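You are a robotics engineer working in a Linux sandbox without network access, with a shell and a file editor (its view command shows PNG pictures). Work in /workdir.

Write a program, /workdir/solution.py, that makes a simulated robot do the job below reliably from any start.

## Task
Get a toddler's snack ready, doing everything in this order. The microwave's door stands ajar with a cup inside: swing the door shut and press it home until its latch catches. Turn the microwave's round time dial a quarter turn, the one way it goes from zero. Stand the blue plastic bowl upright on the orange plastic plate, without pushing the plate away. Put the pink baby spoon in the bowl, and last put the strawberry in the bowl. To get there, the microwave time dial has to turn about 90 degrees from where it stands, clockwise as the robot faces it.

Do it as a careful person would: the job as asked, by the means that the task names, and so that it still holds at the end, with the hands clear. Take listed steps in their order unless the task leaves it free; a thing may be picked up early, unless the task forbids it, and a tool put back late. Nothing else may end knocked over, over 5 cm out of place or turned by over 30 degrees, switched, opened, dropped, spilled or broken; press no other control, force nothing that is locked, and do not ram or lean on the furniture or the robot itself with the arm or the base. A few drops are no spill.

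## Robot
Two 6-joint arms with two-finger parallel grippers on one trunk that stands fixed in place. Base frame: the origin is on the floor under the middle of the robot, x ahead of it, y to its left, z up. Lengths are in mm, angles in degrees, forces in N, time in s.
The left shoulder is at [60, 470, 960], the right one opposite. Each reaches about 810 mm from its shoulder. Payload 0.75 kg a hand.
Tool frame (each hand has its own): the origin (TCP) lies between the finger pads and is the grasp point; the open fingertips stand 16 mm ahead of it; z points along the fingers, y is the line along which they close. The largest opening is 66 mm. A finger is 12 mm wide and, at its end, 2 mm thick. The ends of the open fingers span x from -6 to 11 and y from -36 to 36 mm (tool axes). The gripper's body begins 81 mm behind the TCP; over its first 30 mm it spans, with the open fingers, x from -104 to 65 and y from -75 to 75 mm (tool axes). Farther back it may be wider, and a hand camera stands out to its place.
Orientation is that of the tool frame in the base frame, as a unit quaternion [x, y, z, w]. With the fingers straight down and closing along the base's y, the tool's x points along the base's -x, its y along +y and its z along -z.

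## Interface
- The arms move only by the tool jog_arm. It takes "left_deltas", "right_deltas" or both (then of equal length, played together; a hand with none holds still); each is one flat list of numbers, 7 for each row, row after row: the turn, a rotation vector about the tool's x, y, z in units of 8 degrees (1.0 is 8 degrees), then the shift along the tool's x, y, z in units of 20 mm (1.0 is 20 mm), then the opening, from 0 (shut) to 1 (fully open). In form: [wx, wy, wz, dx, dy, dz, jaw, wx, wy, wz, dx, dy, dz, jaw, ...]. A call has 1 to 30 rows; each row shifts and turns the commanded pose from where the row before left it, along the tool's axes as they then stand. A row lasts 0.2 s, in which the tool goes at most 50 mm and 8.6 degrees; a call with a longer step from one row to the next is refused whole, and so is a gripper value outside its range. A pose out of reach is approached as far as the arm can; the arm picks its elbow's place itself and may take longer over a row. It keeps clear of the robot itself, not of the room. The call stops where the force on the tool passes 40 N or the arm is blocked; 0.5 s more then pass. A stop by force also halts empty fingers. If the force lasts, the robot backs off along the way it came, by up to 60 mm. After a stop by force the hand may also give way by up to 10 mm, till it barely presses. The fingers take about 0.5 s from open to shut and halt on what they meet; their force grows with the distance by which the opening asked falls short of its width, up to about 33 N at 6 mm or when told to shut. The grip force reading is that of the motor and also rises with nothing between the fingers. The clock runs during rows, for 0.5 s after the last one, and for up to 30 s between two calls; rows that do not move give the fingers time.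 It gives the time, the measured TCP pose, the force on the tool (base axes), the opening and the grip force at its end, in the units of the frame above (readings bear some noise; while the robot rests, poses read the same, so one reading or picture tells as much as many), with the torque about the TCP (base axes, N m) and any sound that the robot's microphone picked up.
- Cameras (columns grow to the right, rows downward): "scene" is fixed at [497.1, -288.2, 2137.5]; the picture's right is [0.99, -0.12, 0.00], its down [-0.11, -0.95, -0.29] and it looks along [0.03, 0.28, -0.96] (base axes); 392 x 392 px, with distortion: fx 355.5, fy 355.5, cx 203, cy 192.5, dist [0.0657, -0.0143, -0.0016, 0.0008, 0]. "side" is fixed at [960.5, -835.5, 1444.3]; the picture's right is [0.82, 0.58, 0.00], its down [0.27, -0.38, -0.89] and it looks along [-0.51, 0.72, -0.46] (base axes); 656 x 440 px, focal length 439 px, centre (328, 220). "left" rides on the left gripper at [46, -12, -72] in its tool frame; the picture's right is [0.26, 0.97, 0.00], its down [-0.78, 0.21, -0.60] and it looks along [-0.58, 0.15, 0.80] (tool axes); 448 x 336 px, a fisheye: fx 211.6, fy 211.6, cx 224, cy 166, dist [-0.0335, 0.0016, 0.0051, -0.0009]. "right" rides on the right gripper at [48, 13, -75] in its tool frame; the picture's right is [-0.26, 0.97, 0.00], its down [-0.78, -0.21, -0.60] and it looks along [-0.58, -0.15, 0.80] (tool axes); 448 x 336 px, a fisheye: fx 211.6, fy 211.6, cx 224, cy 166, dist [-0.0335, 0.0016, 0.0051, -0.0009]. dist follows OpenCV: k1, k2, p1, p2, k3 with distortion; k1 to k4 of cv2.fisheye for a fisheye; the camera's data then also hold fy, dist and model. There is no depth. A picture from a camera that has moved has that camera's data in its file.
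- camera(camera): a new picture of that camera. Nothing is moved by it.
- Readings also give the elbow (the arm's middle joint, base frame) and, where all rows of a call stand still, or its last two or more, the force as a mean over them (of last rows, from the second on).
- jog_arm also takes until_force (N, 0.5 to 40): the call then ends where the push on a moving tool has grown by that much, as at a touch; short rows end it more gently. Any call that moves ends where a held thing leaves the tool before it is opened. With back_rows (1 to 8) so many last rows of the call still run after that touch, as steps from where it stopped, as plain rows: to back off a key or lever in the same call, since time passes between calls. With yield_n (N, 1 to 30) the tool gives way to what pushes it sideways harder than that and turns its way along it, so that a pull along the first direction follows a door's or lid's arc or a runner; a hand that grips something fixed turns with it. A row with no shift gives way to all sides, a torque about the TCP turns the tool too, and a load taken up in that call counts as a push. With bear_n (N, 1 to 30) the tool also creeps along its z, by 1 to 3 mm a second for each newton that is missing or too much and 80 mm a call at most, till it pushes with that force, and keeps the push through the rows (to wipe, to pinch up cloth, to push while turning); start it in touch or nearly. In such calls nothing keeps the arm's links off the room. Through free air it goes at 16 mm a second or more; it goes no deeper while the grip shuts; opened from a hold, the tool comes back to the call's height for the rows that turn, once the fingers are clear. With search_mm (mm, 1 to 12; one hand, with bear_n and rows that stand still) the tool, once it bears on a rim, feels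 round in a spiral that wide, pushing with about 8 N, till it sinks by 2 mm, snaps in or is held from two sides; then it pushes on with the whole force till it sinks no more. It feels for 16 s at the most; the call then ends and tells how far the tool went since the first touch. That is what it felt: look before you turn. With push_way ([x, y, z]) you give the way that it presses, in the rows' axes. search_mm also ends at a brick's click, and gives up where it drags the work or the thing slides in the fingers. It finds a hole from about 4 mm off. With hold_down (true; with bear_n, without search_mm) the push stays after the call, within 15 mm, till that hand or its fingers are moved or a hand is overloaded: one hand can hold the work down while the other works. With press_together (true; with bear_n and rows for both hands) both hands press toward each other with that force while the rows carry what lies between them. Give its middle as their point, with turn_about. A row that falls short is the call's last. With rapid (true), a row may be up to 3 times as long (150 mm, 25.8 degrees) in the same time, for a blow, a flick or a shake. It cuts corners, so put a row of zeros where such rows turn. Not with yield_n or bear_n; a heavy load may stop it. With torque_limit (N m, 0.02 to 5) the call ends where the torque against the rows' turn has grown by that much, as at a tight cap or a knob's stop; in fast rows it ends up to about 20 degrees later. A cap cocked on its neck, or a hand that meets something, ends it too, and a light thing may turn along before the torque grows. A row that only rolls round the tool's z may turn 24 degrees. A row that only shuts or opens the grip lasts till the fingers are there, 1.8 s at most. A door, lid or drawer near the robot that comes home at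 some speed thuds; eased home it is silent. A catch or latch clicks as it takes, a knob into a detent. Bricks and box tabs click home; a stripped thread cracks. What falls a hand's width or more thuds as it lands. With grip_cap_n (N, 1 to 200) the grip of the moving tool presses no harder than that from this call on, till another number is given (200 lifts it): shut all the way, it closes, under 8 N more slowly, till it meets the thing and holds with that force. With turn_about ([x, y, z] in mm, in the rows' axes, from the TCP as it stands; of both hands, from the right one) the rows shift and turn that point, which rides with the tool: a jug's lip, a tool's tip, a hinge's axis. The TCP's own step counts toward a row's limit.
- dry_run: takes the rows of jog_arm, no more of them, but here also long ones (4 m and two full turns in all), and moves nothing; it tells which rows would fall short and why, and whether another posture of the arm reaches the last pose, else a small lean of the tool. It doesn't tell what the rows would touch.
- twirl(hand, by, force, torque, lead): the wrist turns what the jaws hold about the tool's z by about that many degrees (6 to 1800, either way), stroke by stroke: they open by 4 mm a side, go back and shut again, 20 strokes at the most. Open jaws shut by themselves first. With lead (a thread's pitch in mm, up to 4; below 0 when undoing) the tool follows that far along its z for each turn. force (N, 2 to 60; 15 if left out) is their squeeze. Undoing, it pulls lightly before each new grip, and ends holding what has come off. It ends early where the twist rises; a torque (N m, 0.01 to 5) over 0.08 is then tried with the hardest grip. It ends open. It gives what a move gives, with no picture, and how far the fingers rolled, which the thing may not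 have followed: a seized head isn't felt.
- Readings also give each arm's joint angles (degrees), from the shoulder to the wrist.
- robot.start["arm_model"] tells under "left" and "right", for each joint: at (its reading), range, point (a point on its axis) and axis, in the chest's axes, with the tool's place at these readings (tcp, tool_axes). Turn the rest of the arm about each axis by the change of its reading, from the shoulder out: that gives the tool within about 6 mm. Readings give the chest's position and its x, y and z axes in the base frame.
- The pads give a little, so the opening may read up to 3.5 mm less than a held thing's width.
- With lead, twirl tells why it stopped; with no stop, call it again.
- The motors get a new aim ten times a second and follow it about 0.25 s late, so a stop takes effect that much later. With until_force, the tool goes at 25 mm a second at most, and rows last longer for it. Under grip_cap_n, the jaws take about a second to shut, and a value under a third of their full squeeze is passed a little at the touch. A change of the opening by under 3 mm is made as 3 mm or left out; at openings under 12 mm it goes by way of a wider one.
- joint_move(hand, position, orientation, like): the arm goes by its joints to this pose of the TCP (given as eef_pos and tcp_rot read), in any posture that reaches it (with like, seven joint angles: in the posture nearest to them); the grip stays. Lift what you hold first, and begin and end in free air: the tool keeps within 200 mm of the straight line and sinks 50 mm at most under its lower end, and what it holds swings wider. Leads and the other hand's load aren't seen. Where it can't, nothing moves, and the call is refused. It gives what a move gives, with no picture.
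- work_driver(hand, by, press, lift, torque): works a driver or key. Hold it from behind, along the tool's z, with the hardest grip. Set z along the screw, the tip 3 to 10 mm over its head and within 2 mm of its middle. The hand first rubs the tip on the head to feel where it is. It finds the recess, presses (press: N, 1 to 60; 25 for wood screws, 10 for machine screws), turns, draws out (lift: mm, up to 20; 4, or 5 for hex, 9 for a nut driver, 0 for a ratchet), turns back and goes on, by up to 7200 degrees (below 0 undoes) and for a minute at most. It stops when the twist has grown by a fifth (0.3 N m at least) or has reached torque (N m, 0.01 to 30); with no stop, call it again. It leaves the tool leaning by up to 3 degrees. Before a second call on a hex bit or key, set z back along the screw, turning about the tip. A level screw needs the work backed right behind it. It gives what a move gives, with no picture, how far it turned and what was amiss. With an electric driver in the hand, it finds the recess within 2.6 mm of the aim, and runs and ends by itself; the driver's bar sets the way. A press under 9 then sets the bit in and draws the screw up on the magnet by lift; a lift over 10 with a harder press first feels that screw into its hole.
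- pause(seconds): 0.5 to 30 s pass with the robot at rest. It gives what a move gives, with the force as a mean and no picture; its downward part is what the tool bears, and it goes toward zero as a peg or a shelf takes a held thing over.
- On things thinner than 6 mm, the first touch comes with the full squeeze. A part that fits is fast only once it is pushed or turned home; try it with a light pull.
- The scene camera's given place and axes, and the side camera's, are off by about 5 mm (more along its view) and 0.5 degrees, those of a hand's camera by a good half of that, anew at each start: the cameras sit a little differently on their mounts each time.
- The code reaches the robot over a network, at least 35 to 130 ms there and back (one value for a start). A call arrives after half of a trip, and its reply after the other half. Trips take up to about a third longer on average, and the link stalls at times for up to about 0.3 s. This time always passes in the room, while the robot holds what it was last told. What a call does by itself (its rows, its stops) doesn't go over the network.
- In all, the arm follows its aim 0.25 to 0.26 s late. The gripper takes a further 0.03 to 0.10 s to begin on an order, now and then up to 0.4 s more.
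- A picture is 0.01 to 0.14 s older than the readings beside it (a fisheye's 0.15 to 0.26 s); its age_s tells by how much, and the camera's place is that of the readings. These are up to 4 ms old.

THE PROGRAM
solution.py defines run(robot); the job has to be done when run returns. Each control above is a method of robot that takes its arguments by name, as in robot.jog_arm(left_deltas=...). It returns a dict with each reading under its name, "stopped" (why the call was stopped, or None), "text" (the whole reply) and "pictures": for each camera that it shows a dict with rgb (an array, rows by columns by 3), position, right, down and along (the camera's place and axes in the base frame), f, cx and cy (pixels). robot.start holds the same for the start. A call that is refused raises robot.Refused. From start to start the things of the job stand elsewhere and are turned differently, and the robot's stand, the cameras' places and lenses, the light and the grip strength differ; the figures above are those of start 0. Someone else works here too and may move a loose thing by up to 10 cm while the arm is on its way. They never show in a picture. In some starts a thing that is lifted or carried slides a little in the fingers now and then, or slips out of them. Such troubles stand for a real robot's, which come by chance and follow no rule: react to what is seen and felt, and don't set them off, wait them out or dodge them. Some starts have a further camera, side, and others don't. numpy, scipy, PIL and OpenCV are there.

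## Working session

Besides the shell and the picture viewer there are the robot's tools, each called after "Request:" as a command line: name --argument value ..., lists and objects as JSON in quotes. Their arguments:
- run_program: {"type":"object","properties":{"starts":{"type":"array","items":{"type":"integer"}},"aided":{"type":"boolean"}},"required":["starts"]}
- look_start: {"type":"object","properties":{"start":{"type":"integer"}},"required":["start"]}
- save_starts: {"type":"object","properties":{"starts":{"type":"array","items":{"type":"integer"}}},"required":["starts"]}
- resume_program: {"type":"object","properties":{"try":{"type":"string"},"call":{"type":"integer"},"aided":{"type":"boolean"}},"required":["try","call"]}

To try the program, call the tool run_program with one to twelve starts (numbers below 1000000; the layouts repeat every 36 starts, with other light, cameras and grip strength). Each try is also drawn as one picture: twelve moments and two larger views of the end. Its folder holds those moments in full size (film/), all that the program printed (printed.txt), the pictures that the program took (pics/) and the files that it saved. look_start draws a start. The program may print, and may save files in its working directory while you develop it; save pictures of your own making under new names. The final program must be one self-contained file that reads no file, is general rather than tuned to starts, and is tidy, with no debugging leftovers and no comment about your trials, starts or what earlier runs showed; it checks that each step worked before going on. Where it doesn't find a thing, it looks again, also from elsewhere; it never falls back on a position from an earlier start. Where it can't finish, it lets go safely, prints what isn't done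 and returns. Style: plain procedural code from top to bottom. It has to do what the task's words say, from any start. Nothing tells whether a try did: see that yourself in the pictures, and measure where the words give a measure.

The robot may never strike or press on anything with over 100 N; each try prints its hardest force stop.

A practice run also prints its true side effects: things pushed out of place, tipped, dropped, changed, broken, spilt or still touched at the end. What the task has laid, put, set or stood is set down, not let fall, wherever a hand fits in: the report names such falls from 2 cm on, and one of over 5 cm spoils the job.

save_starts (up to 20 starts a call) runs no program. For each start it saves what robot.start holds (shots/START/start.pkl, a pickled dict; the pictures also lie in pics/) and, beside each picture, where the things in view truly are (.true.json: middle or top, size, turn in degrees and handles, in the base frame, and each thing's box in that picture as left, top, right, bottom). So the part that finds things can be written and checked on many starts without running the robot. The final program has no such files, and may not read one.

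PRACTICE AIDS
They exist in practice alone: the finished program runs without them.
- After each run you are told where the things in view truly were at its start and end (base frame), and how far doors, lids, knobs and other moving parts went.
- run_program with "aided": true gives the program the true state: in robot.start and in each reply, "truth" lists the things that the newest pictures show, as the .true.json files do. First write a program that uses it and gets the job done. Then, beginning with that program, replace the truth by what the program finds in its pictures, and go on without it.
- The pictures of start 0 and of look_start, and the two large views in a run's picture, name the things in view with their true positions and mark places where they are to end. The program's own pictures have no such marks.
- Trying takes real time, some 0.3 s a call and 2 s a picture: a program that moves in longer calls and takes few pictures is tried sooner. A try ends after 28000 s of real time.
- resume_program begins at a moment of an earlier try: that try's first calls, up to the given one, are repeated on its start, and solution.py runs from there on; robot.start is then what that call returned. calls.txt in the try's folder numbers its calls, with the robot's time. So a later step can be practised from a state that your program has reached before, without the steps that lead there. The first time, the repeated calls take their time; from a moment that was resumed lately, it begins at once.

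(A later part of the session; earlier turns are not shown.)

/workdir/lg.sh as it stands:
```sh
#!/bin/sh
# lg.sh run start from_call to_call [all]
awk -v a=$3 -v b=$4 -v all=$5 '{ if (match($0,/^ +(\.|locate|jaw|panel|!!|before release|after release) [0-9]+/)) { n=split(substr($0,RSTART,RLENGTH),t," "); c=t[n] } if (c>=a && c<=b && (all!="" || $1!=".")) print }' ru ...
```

View /workdir/runs/013_start66/film.png

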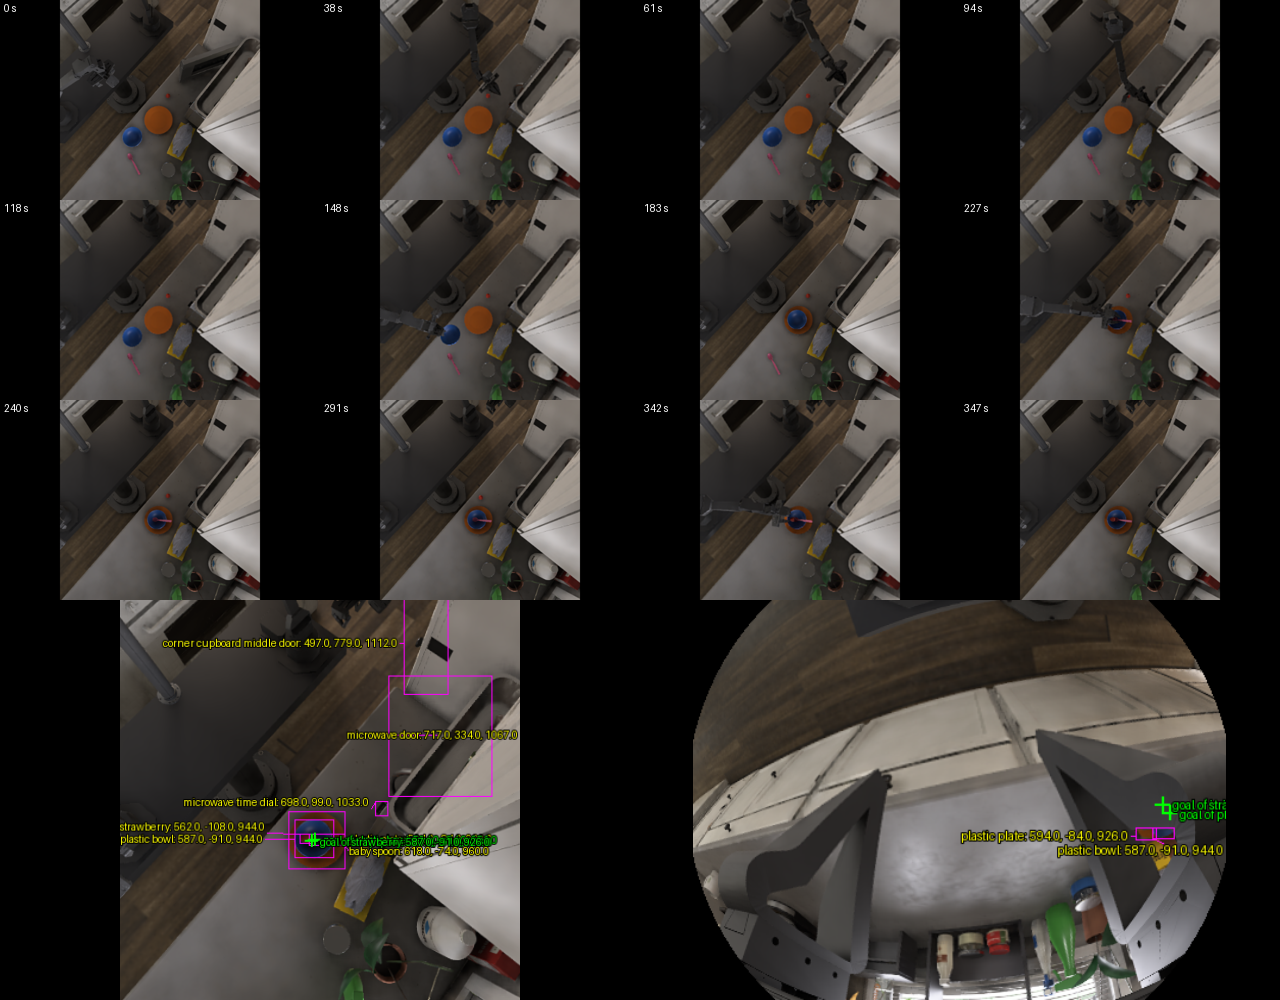

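```bash
cd /workdir; W=170 ./lg.sh 013 48 19 74 a; echo; W=170 ./lg.sh 013 55 24 45 a
```

```text
 . 19 reach l [614.1 105.5 1052.2] err [0.4 2.6 0.4] F [-13.0, 11.3, 1.0] w 0.0 J [43, 28, 0, 83, -105, 32, 113] d 491 b [0.3 -0.5]
 jaw 20 66 w 65.9 grip 0.1
 panel 21 (([698. , 80.9, 1035.9]), ([4.3, 1.3, 1.7])) 2.7
 door -0.5 Tdoor=0.0
# shut_door [] True call 21 t 37.9
 . 22 reach l [606.1 94.3 1043.2] err [0.8 0.4 2.8] F [-11.7, 13.6, 0.1] w 65.9 J [46, 30, 0, 81, -101, 38, 112] d 497 b [0. -0.4]
 panel 23 (([698.5, 81.3, 1036.5]), ([4.5, 1.9, 1.8])) 3.2
 dial -3 Tdial=0.0
 . 24 reach l [644.7 87.5 1043.7] err [-1.3 -1. 2. ] F [-15.6, 11.6, 0.7] w 25.7 J [43, 36, 0, 72, -104, 33, 118] d 522 b [-0. -0.]
 . 25 reach l [645.9 87.9 1040.7] err [-0.1 -0.6 -1. ] F [2.3, -4.5, 3.7] w 25.7 J [42, 36, 0, 73, -106, 33, 121] d 520 b [-0. -0.3]
 . 26 reach l [667.3 84.5 1037.9] err [-0.1 -0.1 -1. ] F [-17.0, 12.2, 1.0] w 25.7 J [41, 40, 0, 66, -103, 31, 116] d 538 b [-0. -0.7]
 . 27 creep l [670.9 84. 1037.4] err [0.6 0.1 -0.3] F [-18.6, 12.9, 1.3] w 25.7 J [41, 41, 0, 65, -101, 31, 114] d 541 b [0. -0.6]
 . 28 creep l [673.4 84.1 1037.9] err [0.2 0.7 0.4] F [-18.5, 12.3, 0.3] w 25.7 J [41, 41, 0, 64, -100, 30, 114] d 543 b [-0.1 -0.6]
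 . 29 creep l [675.9 83.7 1036.5] err [-0.3 0.9 -0.7] F [-15.4, 13.0, 0.4] w 25.7 J [41, 42, 0, 63, -100, 30, 113] d 545 b [-0.2 -1. ]
 . 30 creep l [679. 82.9 1038.9] err [-0.1 0.5 1.9] F [-18.0, 13.1, 1.0] w 25.7 J [40, 42, 0, 61, -99, 30, 112] d 549 b [-0.3 -0.8]
 . 31 creep l [682. 80.8 1035.6] err [-0. -1. -1.2] F [-19.6, 13.7, 1.0] w 25.7 J [40, 43, 0, 60, -98, 30, 111] d 552 b [-0. -0.4]
 . 32 creep l [684.5 80.8 1035.5] err [-0.5 -0.5 -1. ] F [-24.6, 17.2, 0.6] w 26.3 J [40, 44, 0, 60, -98, 30, 111] d 553 b [-0. -0.7]
 . 33 turn_dial l [682.9 82.3 1034.1] err [0.6 0.5 -2.8] F [20.6, -15.6, -5.1] w 25.7 J [40, 43, 0, 60, -98, 30, 111] d 551 b [0. -0.8]
 jaw 34 0 w 12.2 grip 12.1
 !! 35 jog_arm [] stopped in row 6 (left hand):  at 40 N 
 . 35 turn_dial l [682.8 81.7 1034.2] err [0.4 -0.1 -2.7] F [1.2, -2.2, 2.8] w 12.1 J [40, 44, 0, 60, -98, 30, 97] d 552 b [0. 0.]
 jaw 36 30 w 30.1 grip 0.1
 . 37 creep l [679.7 82.6 1030.2] err [0.5 0.2 -4.7] F [22.2, -16.4, -5.3] w 30.1 J [40, 43, 0, 61, -98, 30, 98] d 549 b [0.3 -0.1]
 . 38 creep l [676.1 84.7 1037.3] err [0.5 1.6 1.5] F [18.9, -14.6, -5.2] w 30.1 J [41, 42, 0, 63, -99, 30, 99] d 546 b [-0.1 -0.3]
 . 39 creep l [672.3 83.6 1035.8] err [0.2 -0.1 -0.8] F [20.2, -16.3, -5.1] w 30.1 J [41, 41, 0, 64, -100, 31, 100] d 543 b [-0.1 -0.5]
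 . 40 creep l [668.4 83.5 1038.4] err [-0.2 -0.9 0.9] F [20.2, -14.7, -5.1] w 30.1 J [41, 41, 0, 64, -100, 32, 100] d 542 b [0.1 -0.1]
 . 41 creep l [664.5 85. 1037. ] err [-0.5 0. -1.4] F [20.3, -15.8, -3.9] w 30.1 J [41, 40, 0, 66, -101, 32, 102] d 538 b [0.2 -0.2]
 . 42 creep l [662.2 86.3 1039.8] err [0.7 0.6 0.5] F [18.0, -17.6, -4.1] w 30.1 J [41, 39, 0, 67, -102, 32, 103] d 535 b [0.2 -0.3]
 . 43 creep l [658.1 85.8 1039. ] err [0.2 -0.5 -1.1] F [18.3, -14.2, -4.9] w 30.1 J [42, 38, 0, 68, -101, 32, 102] d 533 b [0.2 -0.2]
 . 44 <genexpr> l [623.7 91.8 1043.1] err [-0.1 -0.8 -1.5] F [18.3, -16.1, -3.5] w 30.1 J [44, 32, 0, 78, -106, 35, 108] d 505 b [0.4 -0.2]
 . 45 reach l [605.8 93.9 1042.3] err [-0. -0.4 1.3] F [13.7, -12.7, -4.6] w 30.1 J [46, 30, 0, 80, -100, 38, 111] d 498 b [0.5 0.1]
 jaw 46 66 w 66.1 grip 0.0
 panel 47 (([698.7, 81.2, 1037.3]), ([4.4, 1.8, 2. ])) 2.4
 dial 9 Tdial=10.6
 . 48 reach l [643.7 89.6 1045.6] err [-2.8 -0.2 3.1] F [-14.5, 10.3, 1.7] w 45.0 J [42, 34, 0, 74, -109, 31, 111] d 515 b [-0.1 -0.5]
 . 49 reach l [646.2 89. 1043.5] err [-0.3 -0.8 1. ] F [-15.7, 11.7, 0.7] w 25.9 J [42, 35, 0, 74, -108, 30, 110] d 517 b [-0.1 -0.4]
 . 50 reach l [667.6 85.7 1041.5] err [-0.2 0.7 1.9] F [-17.4, 12.4, 0.6] w 25.9 J [40, 39, 0, 67, -104, 28, 105] d 535 b [-0.3 -0.4]
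 . 51 reach l [669.3 84.8 1038.6] err [1.5 -0.3 -1.1] F [-17.1, 11.8, 0.5] w 25.9 J [40, 40, 0, 66, -104, 28, 105] d 536 b [0. -0.4]
 . 52 reach l [669.5 84.9 1039. ] err [1.7 -0.1 -0.7] F [-0.3, -1.0, -6.2] w 25.9 J [40, 40, 0, 66, -104, 28, 104] d 537 b [0. -0.4]
 . 53 reach l [669.3 84.6 1040.2] err [1.5 -0.5 0.6] F [19.9, -14.7, -3.4] w 25.9 J [40, 40, 0, 66, -104, 28, 105] d 537 b [0. -0.4]
 . 54 creep l [671.9 81.9 1045.3] err [-0.1 -2.1 5.6] F [-17.9, 12.9, 1.3] w 25.9 J [40, 40, 0, 65, -105, 28, 106] d 540 b [0. -0.2]
 . 55 creep l [674.4 84.6 1039.3] err [-0.2 1.1 0. ] F [-17.3, 12.2, 1.0] w 25.9 J [40, 40, 0, 65, -104, 28, 104] d 540 b [-0.2 -0.6]
 . 56 creep l [676.1 83.2 1038.7] err [-1.1 0.3 -0.1] F [-18.9, 12.7, 0.8] w 25.9 J [40, 41, 0, 64, -103, 28, 103] d 542 b [-0.4 -1.1]
 . 57 creep l [679.7 82.2 1038. ] err [-0.1 -0.1 -0.3] F [-18.5, 12.2, 1.0] w 25.9 J [40, 42, 0, 63, -101, 27, 102] d 546 b [-0.5 -0.9]
 . 58 creep l [682.1 80.8 1038.5] err [-0.5 -0.9 0.7] F [-17.3, 12.6, 2.8] w 25.9 J [40, 42, 0, 62, -101, 27, 101] d 548 b [-0.4 -0.8]
 . 59 creep l [683.9 80.5 1037.6] err [-1.3 -0.7 0.3] F [-33.3, 20.8, 1.6] w 26.5 J [40, 43, 0, 61, -100, 27, 101] d 550 b [-0.6 -1.1]
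 !! 60 jog_arm [] stopped in row 1 (left hand):  at 40 N 
 . 60 turn_dial l [683.8 80.5 1037.9] err [2.1 -1.4 0.1] F [-3.4, 2.3, 1.4] w 26.5 J [40, 43, 0, 61, -100, 28, 100] d 550 b [0. 0.]
 jaw 61 0 w 12.6 grip 10.4
 . 62 turn_dial l [681. 81.3 1036.6] err [-0.6 -0.6 -1.2] F [23.3, -15.7, 0.5] w 11.9 J [40, 42, 0, 62, -102, 27, 22] d 547 b [-0.2 -0.4]
 jaw 63 30 w 29.9 grip 0.1
 . 64 creep l [678.7 83.8 1031.6] err [1.3 0.4 -4.5] F [20.3, -15.7, -4.2] w 29.9 J [40, 42, 0, 64, -102, 28, 22] d 544 b [0.2 -0.3]
 . 65 creep l [674.7 83.9 1036. ] err [0.6 -0.2 -0.9] F [20.6, -15.1, -4.1] w 29.9 J [40, 41, 0, 65, -103, 28, 22] d 541 b [0.4 -0.2]
 . 66 creep l [669.9 84.9 1039.2] err [-0.8 0.2 1.5] F [19.3, -14.0, -4.2] w 29.9 J [40, 40, 0, 66, -104, 28, 23] d 537 b [0.1 -0.5]
 . 67 creep l [667.6 85.4 1038.1] err [0.2 0. -0.4] F [20.5, -15.4, -3.6] w 29.9 J [41, 40, 0, 67, -104, 29, 24] d 536 b [0.3 -0.4]
 . 68 creep l [664.9 87.1 1039.8] err [0.8 1. 0.4] F [19.4, -16.1, -5.3] w 29.9 J [41, 39, 0, 68, -105, 29, 25] d 533 b [0.3 -0.3]
 . 69 creep l [659.2 84.8 1040.2] err [-1.6 -1.9 0. ] F [17.3, -13.3, -4.7] w 29.9 J [41, 38, 0, 69, -105, 29, 25] d 530 b [0.2 -0.3]
 . 70 creep l [657.3 86. 1040.4] err [-0.1 -1.3 -0.6] F [19.4, -15.6, -3.7] w 29.9 J [41, 38, 0, 70, -106, 29, 26] d 528 b [0.3 -0.2]
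 . 71 <genexpr> l [625. 97.3 1045.7] err [1.4 2.4 0.2] F [18.0, -14.9, -3.7] w 29.9 J [43, 31, 0, 80, -111, 32, 33] d 498 b [0.2 -0.3]
 . 72 reach l [604.7 96.8 1042.4] err [-1.8 -0.6 0.6] F [15.3, -14.1, -4.9] w 29.9 J [45, 29, 0, 83, -104, 36, 113] d 491 b [-0. -0.7]
 jaw 73 66 w 65.9 grip 0.0
 panel 74 (([698.5, 80.6, 1036.3]), ([4.5, 1.7, 1.8])) 2.9
 dial 87 Tdial=89.3
# turn_dial [] True call 74 t 111.5

 . 24 reach l [615.8 67.3 1049.6] err [0.8 -0.6 2. ] F [-0.4, -1.0, 4.6] w 0.0 J [41, 29, 0, 81, -120, 19, 124] d 498 b [0. -0.5]
 jaw 25 66 w 66.0 grip 0.0
 panel 26 (([694.2, 28.3, 1031.9]), ([-4.7, 2.9, 2.8])) 3.3
 door -0.3 Tdoor=0.0
# shut_door [] True call 26 t 47.6
 . 27 reach l [610.3 67.3 1036.2] err [1.6 0.9 -0.3] F [6.1, -3.2, 5.3] w 66.0 J [42, 30, 0, 83, -124, 21, 129] d 491 b [0. -0.3]
 panel 28 (([694. , 28.4, 1031.3]), ([-4.7, 2.8, 3. ])) 2.7
 dial -5 Tdial=0.0
 . 29 reach l [642. 44.3 1039.7] err [-3.1 -1.5 1.8] F [-17.2, 10.8, 3.6] w 26.0 J [40, 37, 0, 70, -116, 16, 118] d 527 b [-0.3 -0.6]
 . 30 reach l [644.9 45.9 1037.8] err [-0.1 0.1 -0.1] F [-16.9, 10.1, 3.6] w 26.0 J [40, 37, 0, 70, -117, 16, 120] d 528 b [-0.3 -0.7]
 . 31 reach l [664.5 36.7 1033.8] err [-0. 0.5 -0.4] F [-17.7, 10.1, 5.1] w 26.0 J [39, 42, 0, 62, -104, 13, 107] d 548 b [-0.4 -0.8]
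 . 32 creep l [667.1 35.5 1032.4] err [0.2 -0.1 -1.1] F [-15.1, 10.0, 6.8] w 26.0 J [39, 42, 0, 61, -106, 13, 108] d 549 b [-0.3 -0.9]
 . 33 creep l [670.4 35.3 1033. ] err [1.3 1. -0.1] F [-13.5, 9.8, 7.1] w 26.0 J [39, 43, 0, 60, -102, 13, 104] d 553 b [-0.2 -0.7]
 . 34 creep l [672.4 34. 1033.1] err [1. 0.8 0.4] F [-15.7, 12.5, 5.4] w 26.0 J [39, 44, 0, 58, -100, 13, 102] d 555 b [-0.1 -0.4]
 . 35 creep l [673.6 31.8 1033. ] err [-0.1 -0.2 0.6] F [-15.5, 11.9, 5.8] w 26.0 J [39, 44, 0, 57, -97, 13, 100] d 557 b [-0.1 -0.2]
 . 36 creep l [674.8 29.9 1031.7] err [-1.2 -1. -0.3] F [-14.9, 10.0, 7.7] w 26.0 J [39, 45, 0, 57, -98, 13, 100] d 559 b [-0.2 -0.5]
 . 37 creep l [676.8 28.2 1031.2] err [-1.4 -1.4 -0.5] F [-17.9, 12.0, 8.0] w 26.2 J [39, 46, 0, 55, -96, 13, 98] d 561 b [-0.2 -0.8]
 !! 38 jog_arm [] stopped in row 2 (left hand):  at 40 N 
 . 38 creep l [677.4 27.7 1031.6] err [-3.2 -0.8 0.3] F [-7.2, 1.2, 1.0] w 26.9 J [39, 46, 0, 55, -92, 13, 95] d 563 b [0. 0.]
 . 39 turn_dial l [675.8 29.6 1028.2] err [-0.3 -1. -3.9] F [16.1, -12.5, -11.3] w 26.0 J [39, 45, 0, 56, -97, 13, 98] d 559 b [0.3 -0. ]
 jaw 40 0 w 12.8 grip 13.0
 . 41 turn_dial l [677.8 32.6 1033.3] err [1.7 2. 1.2] F [-3.6, 1.3, 4.1] w 12.2 J [39, 45, 0, 57, -100, 13, 8] d 559 b [0.3 -0.1]
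 jaw 42 30 w 30.1 grip 0.1
 . 43 creep l [674.8 33.5 1032.4] err [0.7 -0.1 0.2] F [18.1, -12.5, -10.1] w 30.1 J [39, 45, 0, 58, -101, 13, 8] d 556 b [0.4 0.1]
 . 44 creep l [670.4 34.5 1032.1] err [-0.4 -0.5 -0.8] F [19.5, -11.7, -9.1] w 30.1 J [40, 44, 0, 60, -104, 14, 11] d 552 b [0.4 0. ]
 . 45 creep l [666.9 36.8 1034.3] err [-0.5 0.5 0.7] F [19.8, -12.9, -8.6] w 30.1 J [40, 42, 0, 61, -107, 14, 14] d 549 b [0.3 -0.2]
```

```bash
cd /workdir; grep -H "left the tool\|thud" runs/*/log.txt | cut -c1-170; for d in runs/01[0-3]*; do echo $d $(grep "^# pick" $d/log.txt | awk '{print $3 $4}' | tr -d "[]'" | sed 's/True/+/; s/False/-/; s/strawberry/berry/'); done
```

```text
runs/013_start51/log.txt:   !! 38 jog_arm [] stopped in row 25 (left hand): the held thing left the tool; the commanded pose is now the measured one
runs/010_start0 bowl+ bowl+ bowl+ bowl+ bowl+ bowl+ bowl+ bowl+ bowl+ bowl+ bowl+ spoon+ spoon+ berry+
runs/010_start1 bowl+ spoon+ berry+
runs/010_start24 bowl+ spoon+ berry+
runs/010_start26 bowl+ spoon+ berry+
runs/010_start29 bowl+ bowl+ bowl+ spoon+ spoon+ spoon+ berry+
runs/010_start6 bowl+ spoon+ berry+ berry+
runs/011_start36 bowl+ bowl+ spoon+ spoon+ spoon+ berry+
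runs/011_start37 bowl+ spoon+ berry+
runs/011_start40 bowl+ bowl+ spoon+ berry+
runs/011_start45 bowl+ spoon+ spoon+ berry+
runs/011_start47 bowl+ bowl+ spoon+ spoon+ berry+
runs/011_start58 bowl+ bowl+ spoon+ berry+
runs/012_start101 bowl+ bowl+ spoon+ spoon+ berry+
runs/012_start102 bowl+ spoon+ berry+ berry+
runs/012_start104 bowl+ spoon+ spoon+ berry+
runs/012_start105 bowl+ bowl+ spoon+ spoon+ berry+
runs/012_start106 bowl+ bowl+ spoon+ spoon+ berry+
runs/012_start74 bowl+ bowl+ spoon+ spoon+ spoon+ berry+
runs/012_start84 bowl+ spoon+ berry+ berry+
runs/012_start85 bowl+ spoon+ berry+
runs/012_start91
runs/012_start92 bowl+ spoon+ berry+
runs/012_start93 bowl+ spoon+ berry+
runs/012_start97 bowl+ bowl+ spoon+ spoon+ berry+
runs/013_start48 bowl+ spoon+ berry+ berry+
runs/013_start51 bowl+ spoon+ berry+
runs/013_start55 bowl+ spoon+ berry+
runs/013_start56 bowl+ spoon+ berry+
runs/013_start66 bowl+ spoon+ berry+ berry+
runs/013_start73 bowl+ spoon+ berry+
```

```bash
cd /workdir; grep -h "^   hold" runs/01[1-3]*/log.txt | sed 's/  */ /g' | grep spoon | head -90
```

```text
 hold spoon 7.1 [11.2 -0.3 3.9] [1.1 1.6 0.9] 
 hold spoon 10.4 [-50. 0. 3.9] [0. 0. 0.] same
 hold spoon 10.3 [-51.4 -1.2 7.9] [1. 1.7 1.4] 
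 hold spoon 10.3 [-51.6 -1.2 7.1] [-0.2 -0.7 0.3] 
 hold spoon 7.2 [ 9.4 -0.6 5.4] [0.1 5.6 0.6] 
 hold spoon 7.2 [ 9.1 -0.6 5.6] [0.7 0.6 0.4] 
 hold spoon 10.2 [-51.9 0.1 5.3] [0.5 1.3 1.8] 
 hold spoon 10.2 [-54.2 0.7 6.1] [-0.8 0.6 -0.3] 
 hold spoon 7.2 [ 9.7 -0.3 4. ] [-0.1 2.7 0.6] 
 hold spoon 10.5 [-50.8 0.8 4.5] [ 0.3 0.5 -0.9] 
 hold spoon 10.5 [-51.1 0.8 4.4] [1.3 0.7 0.5] 
 hold spoon 10.2 [-51.4 0.8 4.7] [-0.8 -2. -0.9] 
 hold spoon 10.5 [-51.1 -0.5 -0.1] [-0.4 1.5 1. ] 
 hold spoon 10.5 [-51.1 -1. -0.2] [0.5 0.3 0.1] 
 hold spoon 10.1 [-52.3 1.1 6.4] [-0.1 0.9 -1.4] 
 hold spoon 10.1 [-53.8 1.3 7.1] [ 1.1 0.1 -0.5] 
 hold spoon 10.1 [-43.1 -1.3 8.2] [-2.5 -0.9 -0. ] 
 hold spoon 10.3 [-51.6 -0.4 4.9] [-0.8 -0.7 -0.1] 
 hold spoon 10.3 [-53.1 0.3 5.9] [ 0.4 -1.6 0.6] 
 hold spoon 6.9 [12. -1. 4.7] [2.2 1.1 1. ] 
 hold spoon 6.9 [13.6 -1.3 5.4] [ 0.9 -2.9 0.3] 
 hold spoon 7.0 [ 8.5 -0.6 4.7] [ 0.7 2.4 -0.1] 
 hold spoon 10.1 [-48.3 2.6 4.1] [ 2.1 -1.6 -2.6] 
 hold spoon 10.1 [-48.5 1.4 3.3] [ 1.2 -1. 1. ] 
 hold spoon 8.1 [-3.2 0.1 3.4] [-0.5 1.5 -0.1] 
 hold spoon 10.3 [-51.1 -1.5 7.4] [-0.4 2.8 1.2] 
 hold spoon 10.3 [-50.9 2.7 7.2] [ 1.5 0.2 -2.9] 
 hold spoon 10.3 [-50. 0. 3.9] [0. 0. 0.] same
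 hold spoon 10.3 [-50. 0. 3.9] [0. 0. 0.] same
 hold spoon 10.3 [-51.2 -1.2 7.8] [0.8 1.2 0.2] 
 hold spoon 9.0 [-17.4 0. 3.8] [-4.6 0.9 -0.6] 
 hold spoon 10.3 [-52.2 0.9 5.8] [-0.6 -1.1 0.6] 
 hold spoon 10.1 [-51.7 -0.3 7.2] [ 0.3 -1.3 1.4] 
 hold spoon 10.1 [-52. -2.7 11.7] [ 1.3 -16.2 -8.8] 
 hold spoon 6.9 [13.3 -0.7 5.2] [1.6 0.9 1.4] 
 hold spoon 6.9 [13.6 -0.5 5.2] [ 0.7 -0.5 -0.3] 
 hold spoon 10.2 [-47. 1.5 7.8] [0.9 3.2 0. ] 
 hold spoon 10.2 [-47. 1.5 7.9] [ 1.3 -0.4 0. ] 
 hold spoon 7.7 [ 7.6 -0.1 2.8] [-2.1 -2.7 0.4] 
 hold spoon 7.7 [7.6 0.3 3.5] [-2. 0.9 -0.7] 
 hold spoon 10.1 [-49.5 2.4 4. ] [-4.6 0.5 8.3] 
 hold spoon 10.1 [-49.5 2.4 4. ] [0. 0. 0.] same
 hold spoon 10.4 [-51.6 1.7 5.2] [-0. 1.8 0.7] 
 hold spoon 10.0 [-49.8 -1.6 6.7] [ 1.5 -2.2 0.9] 
 hold spoon 10.0 [-50.6 -1.5 7.1] [-1.6 -0.3 0.1] 
 hold spoon 7.0 [ 9.9 -0.4 4.1] [2.6 0.4 0.5] 
 hold spoon 7.0 [10.7 -0.5 4.8] [-1.8 0.3 0.2] 
 hold spoon 7.7 [ 8.2 -0.2 2.9] [-2.3 -0. -0.4] 
 hold spoon 7.7 [ 8.2 -0.2 3.6] [-1.9 1.3 -0.1] 
 hold spoon 7.7 [ 8. -0.7 3.7] [-0.7 2.5 0.2] 
 hold spoon 7.7 [ 8. -0.8 4.9] [-0.7 1.3 0. ] 
 hold spoon 7.6 [10.9 -0.3 4.5] [-1.6 -1. -0. ] 
 hold spoon 7.6 [10.9 -0.3 5.3] [-1.8 1.3 0. ] 
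 hold spoon 7.0 [13. -0.7 4.6] [1.8 1.3 0.2] 
 hold spoon 7.0 [12.9 -0.8 4.7] [-0.1 0.4 0.2] 
 hold spoon 9.9 [-24.2 0.3 5.3] [-1.1 3.7 -1.7] 
 hold spoon 9.9 [-25.7 0.7 6.5] [ 0.6 0.1 -0.1] 
```

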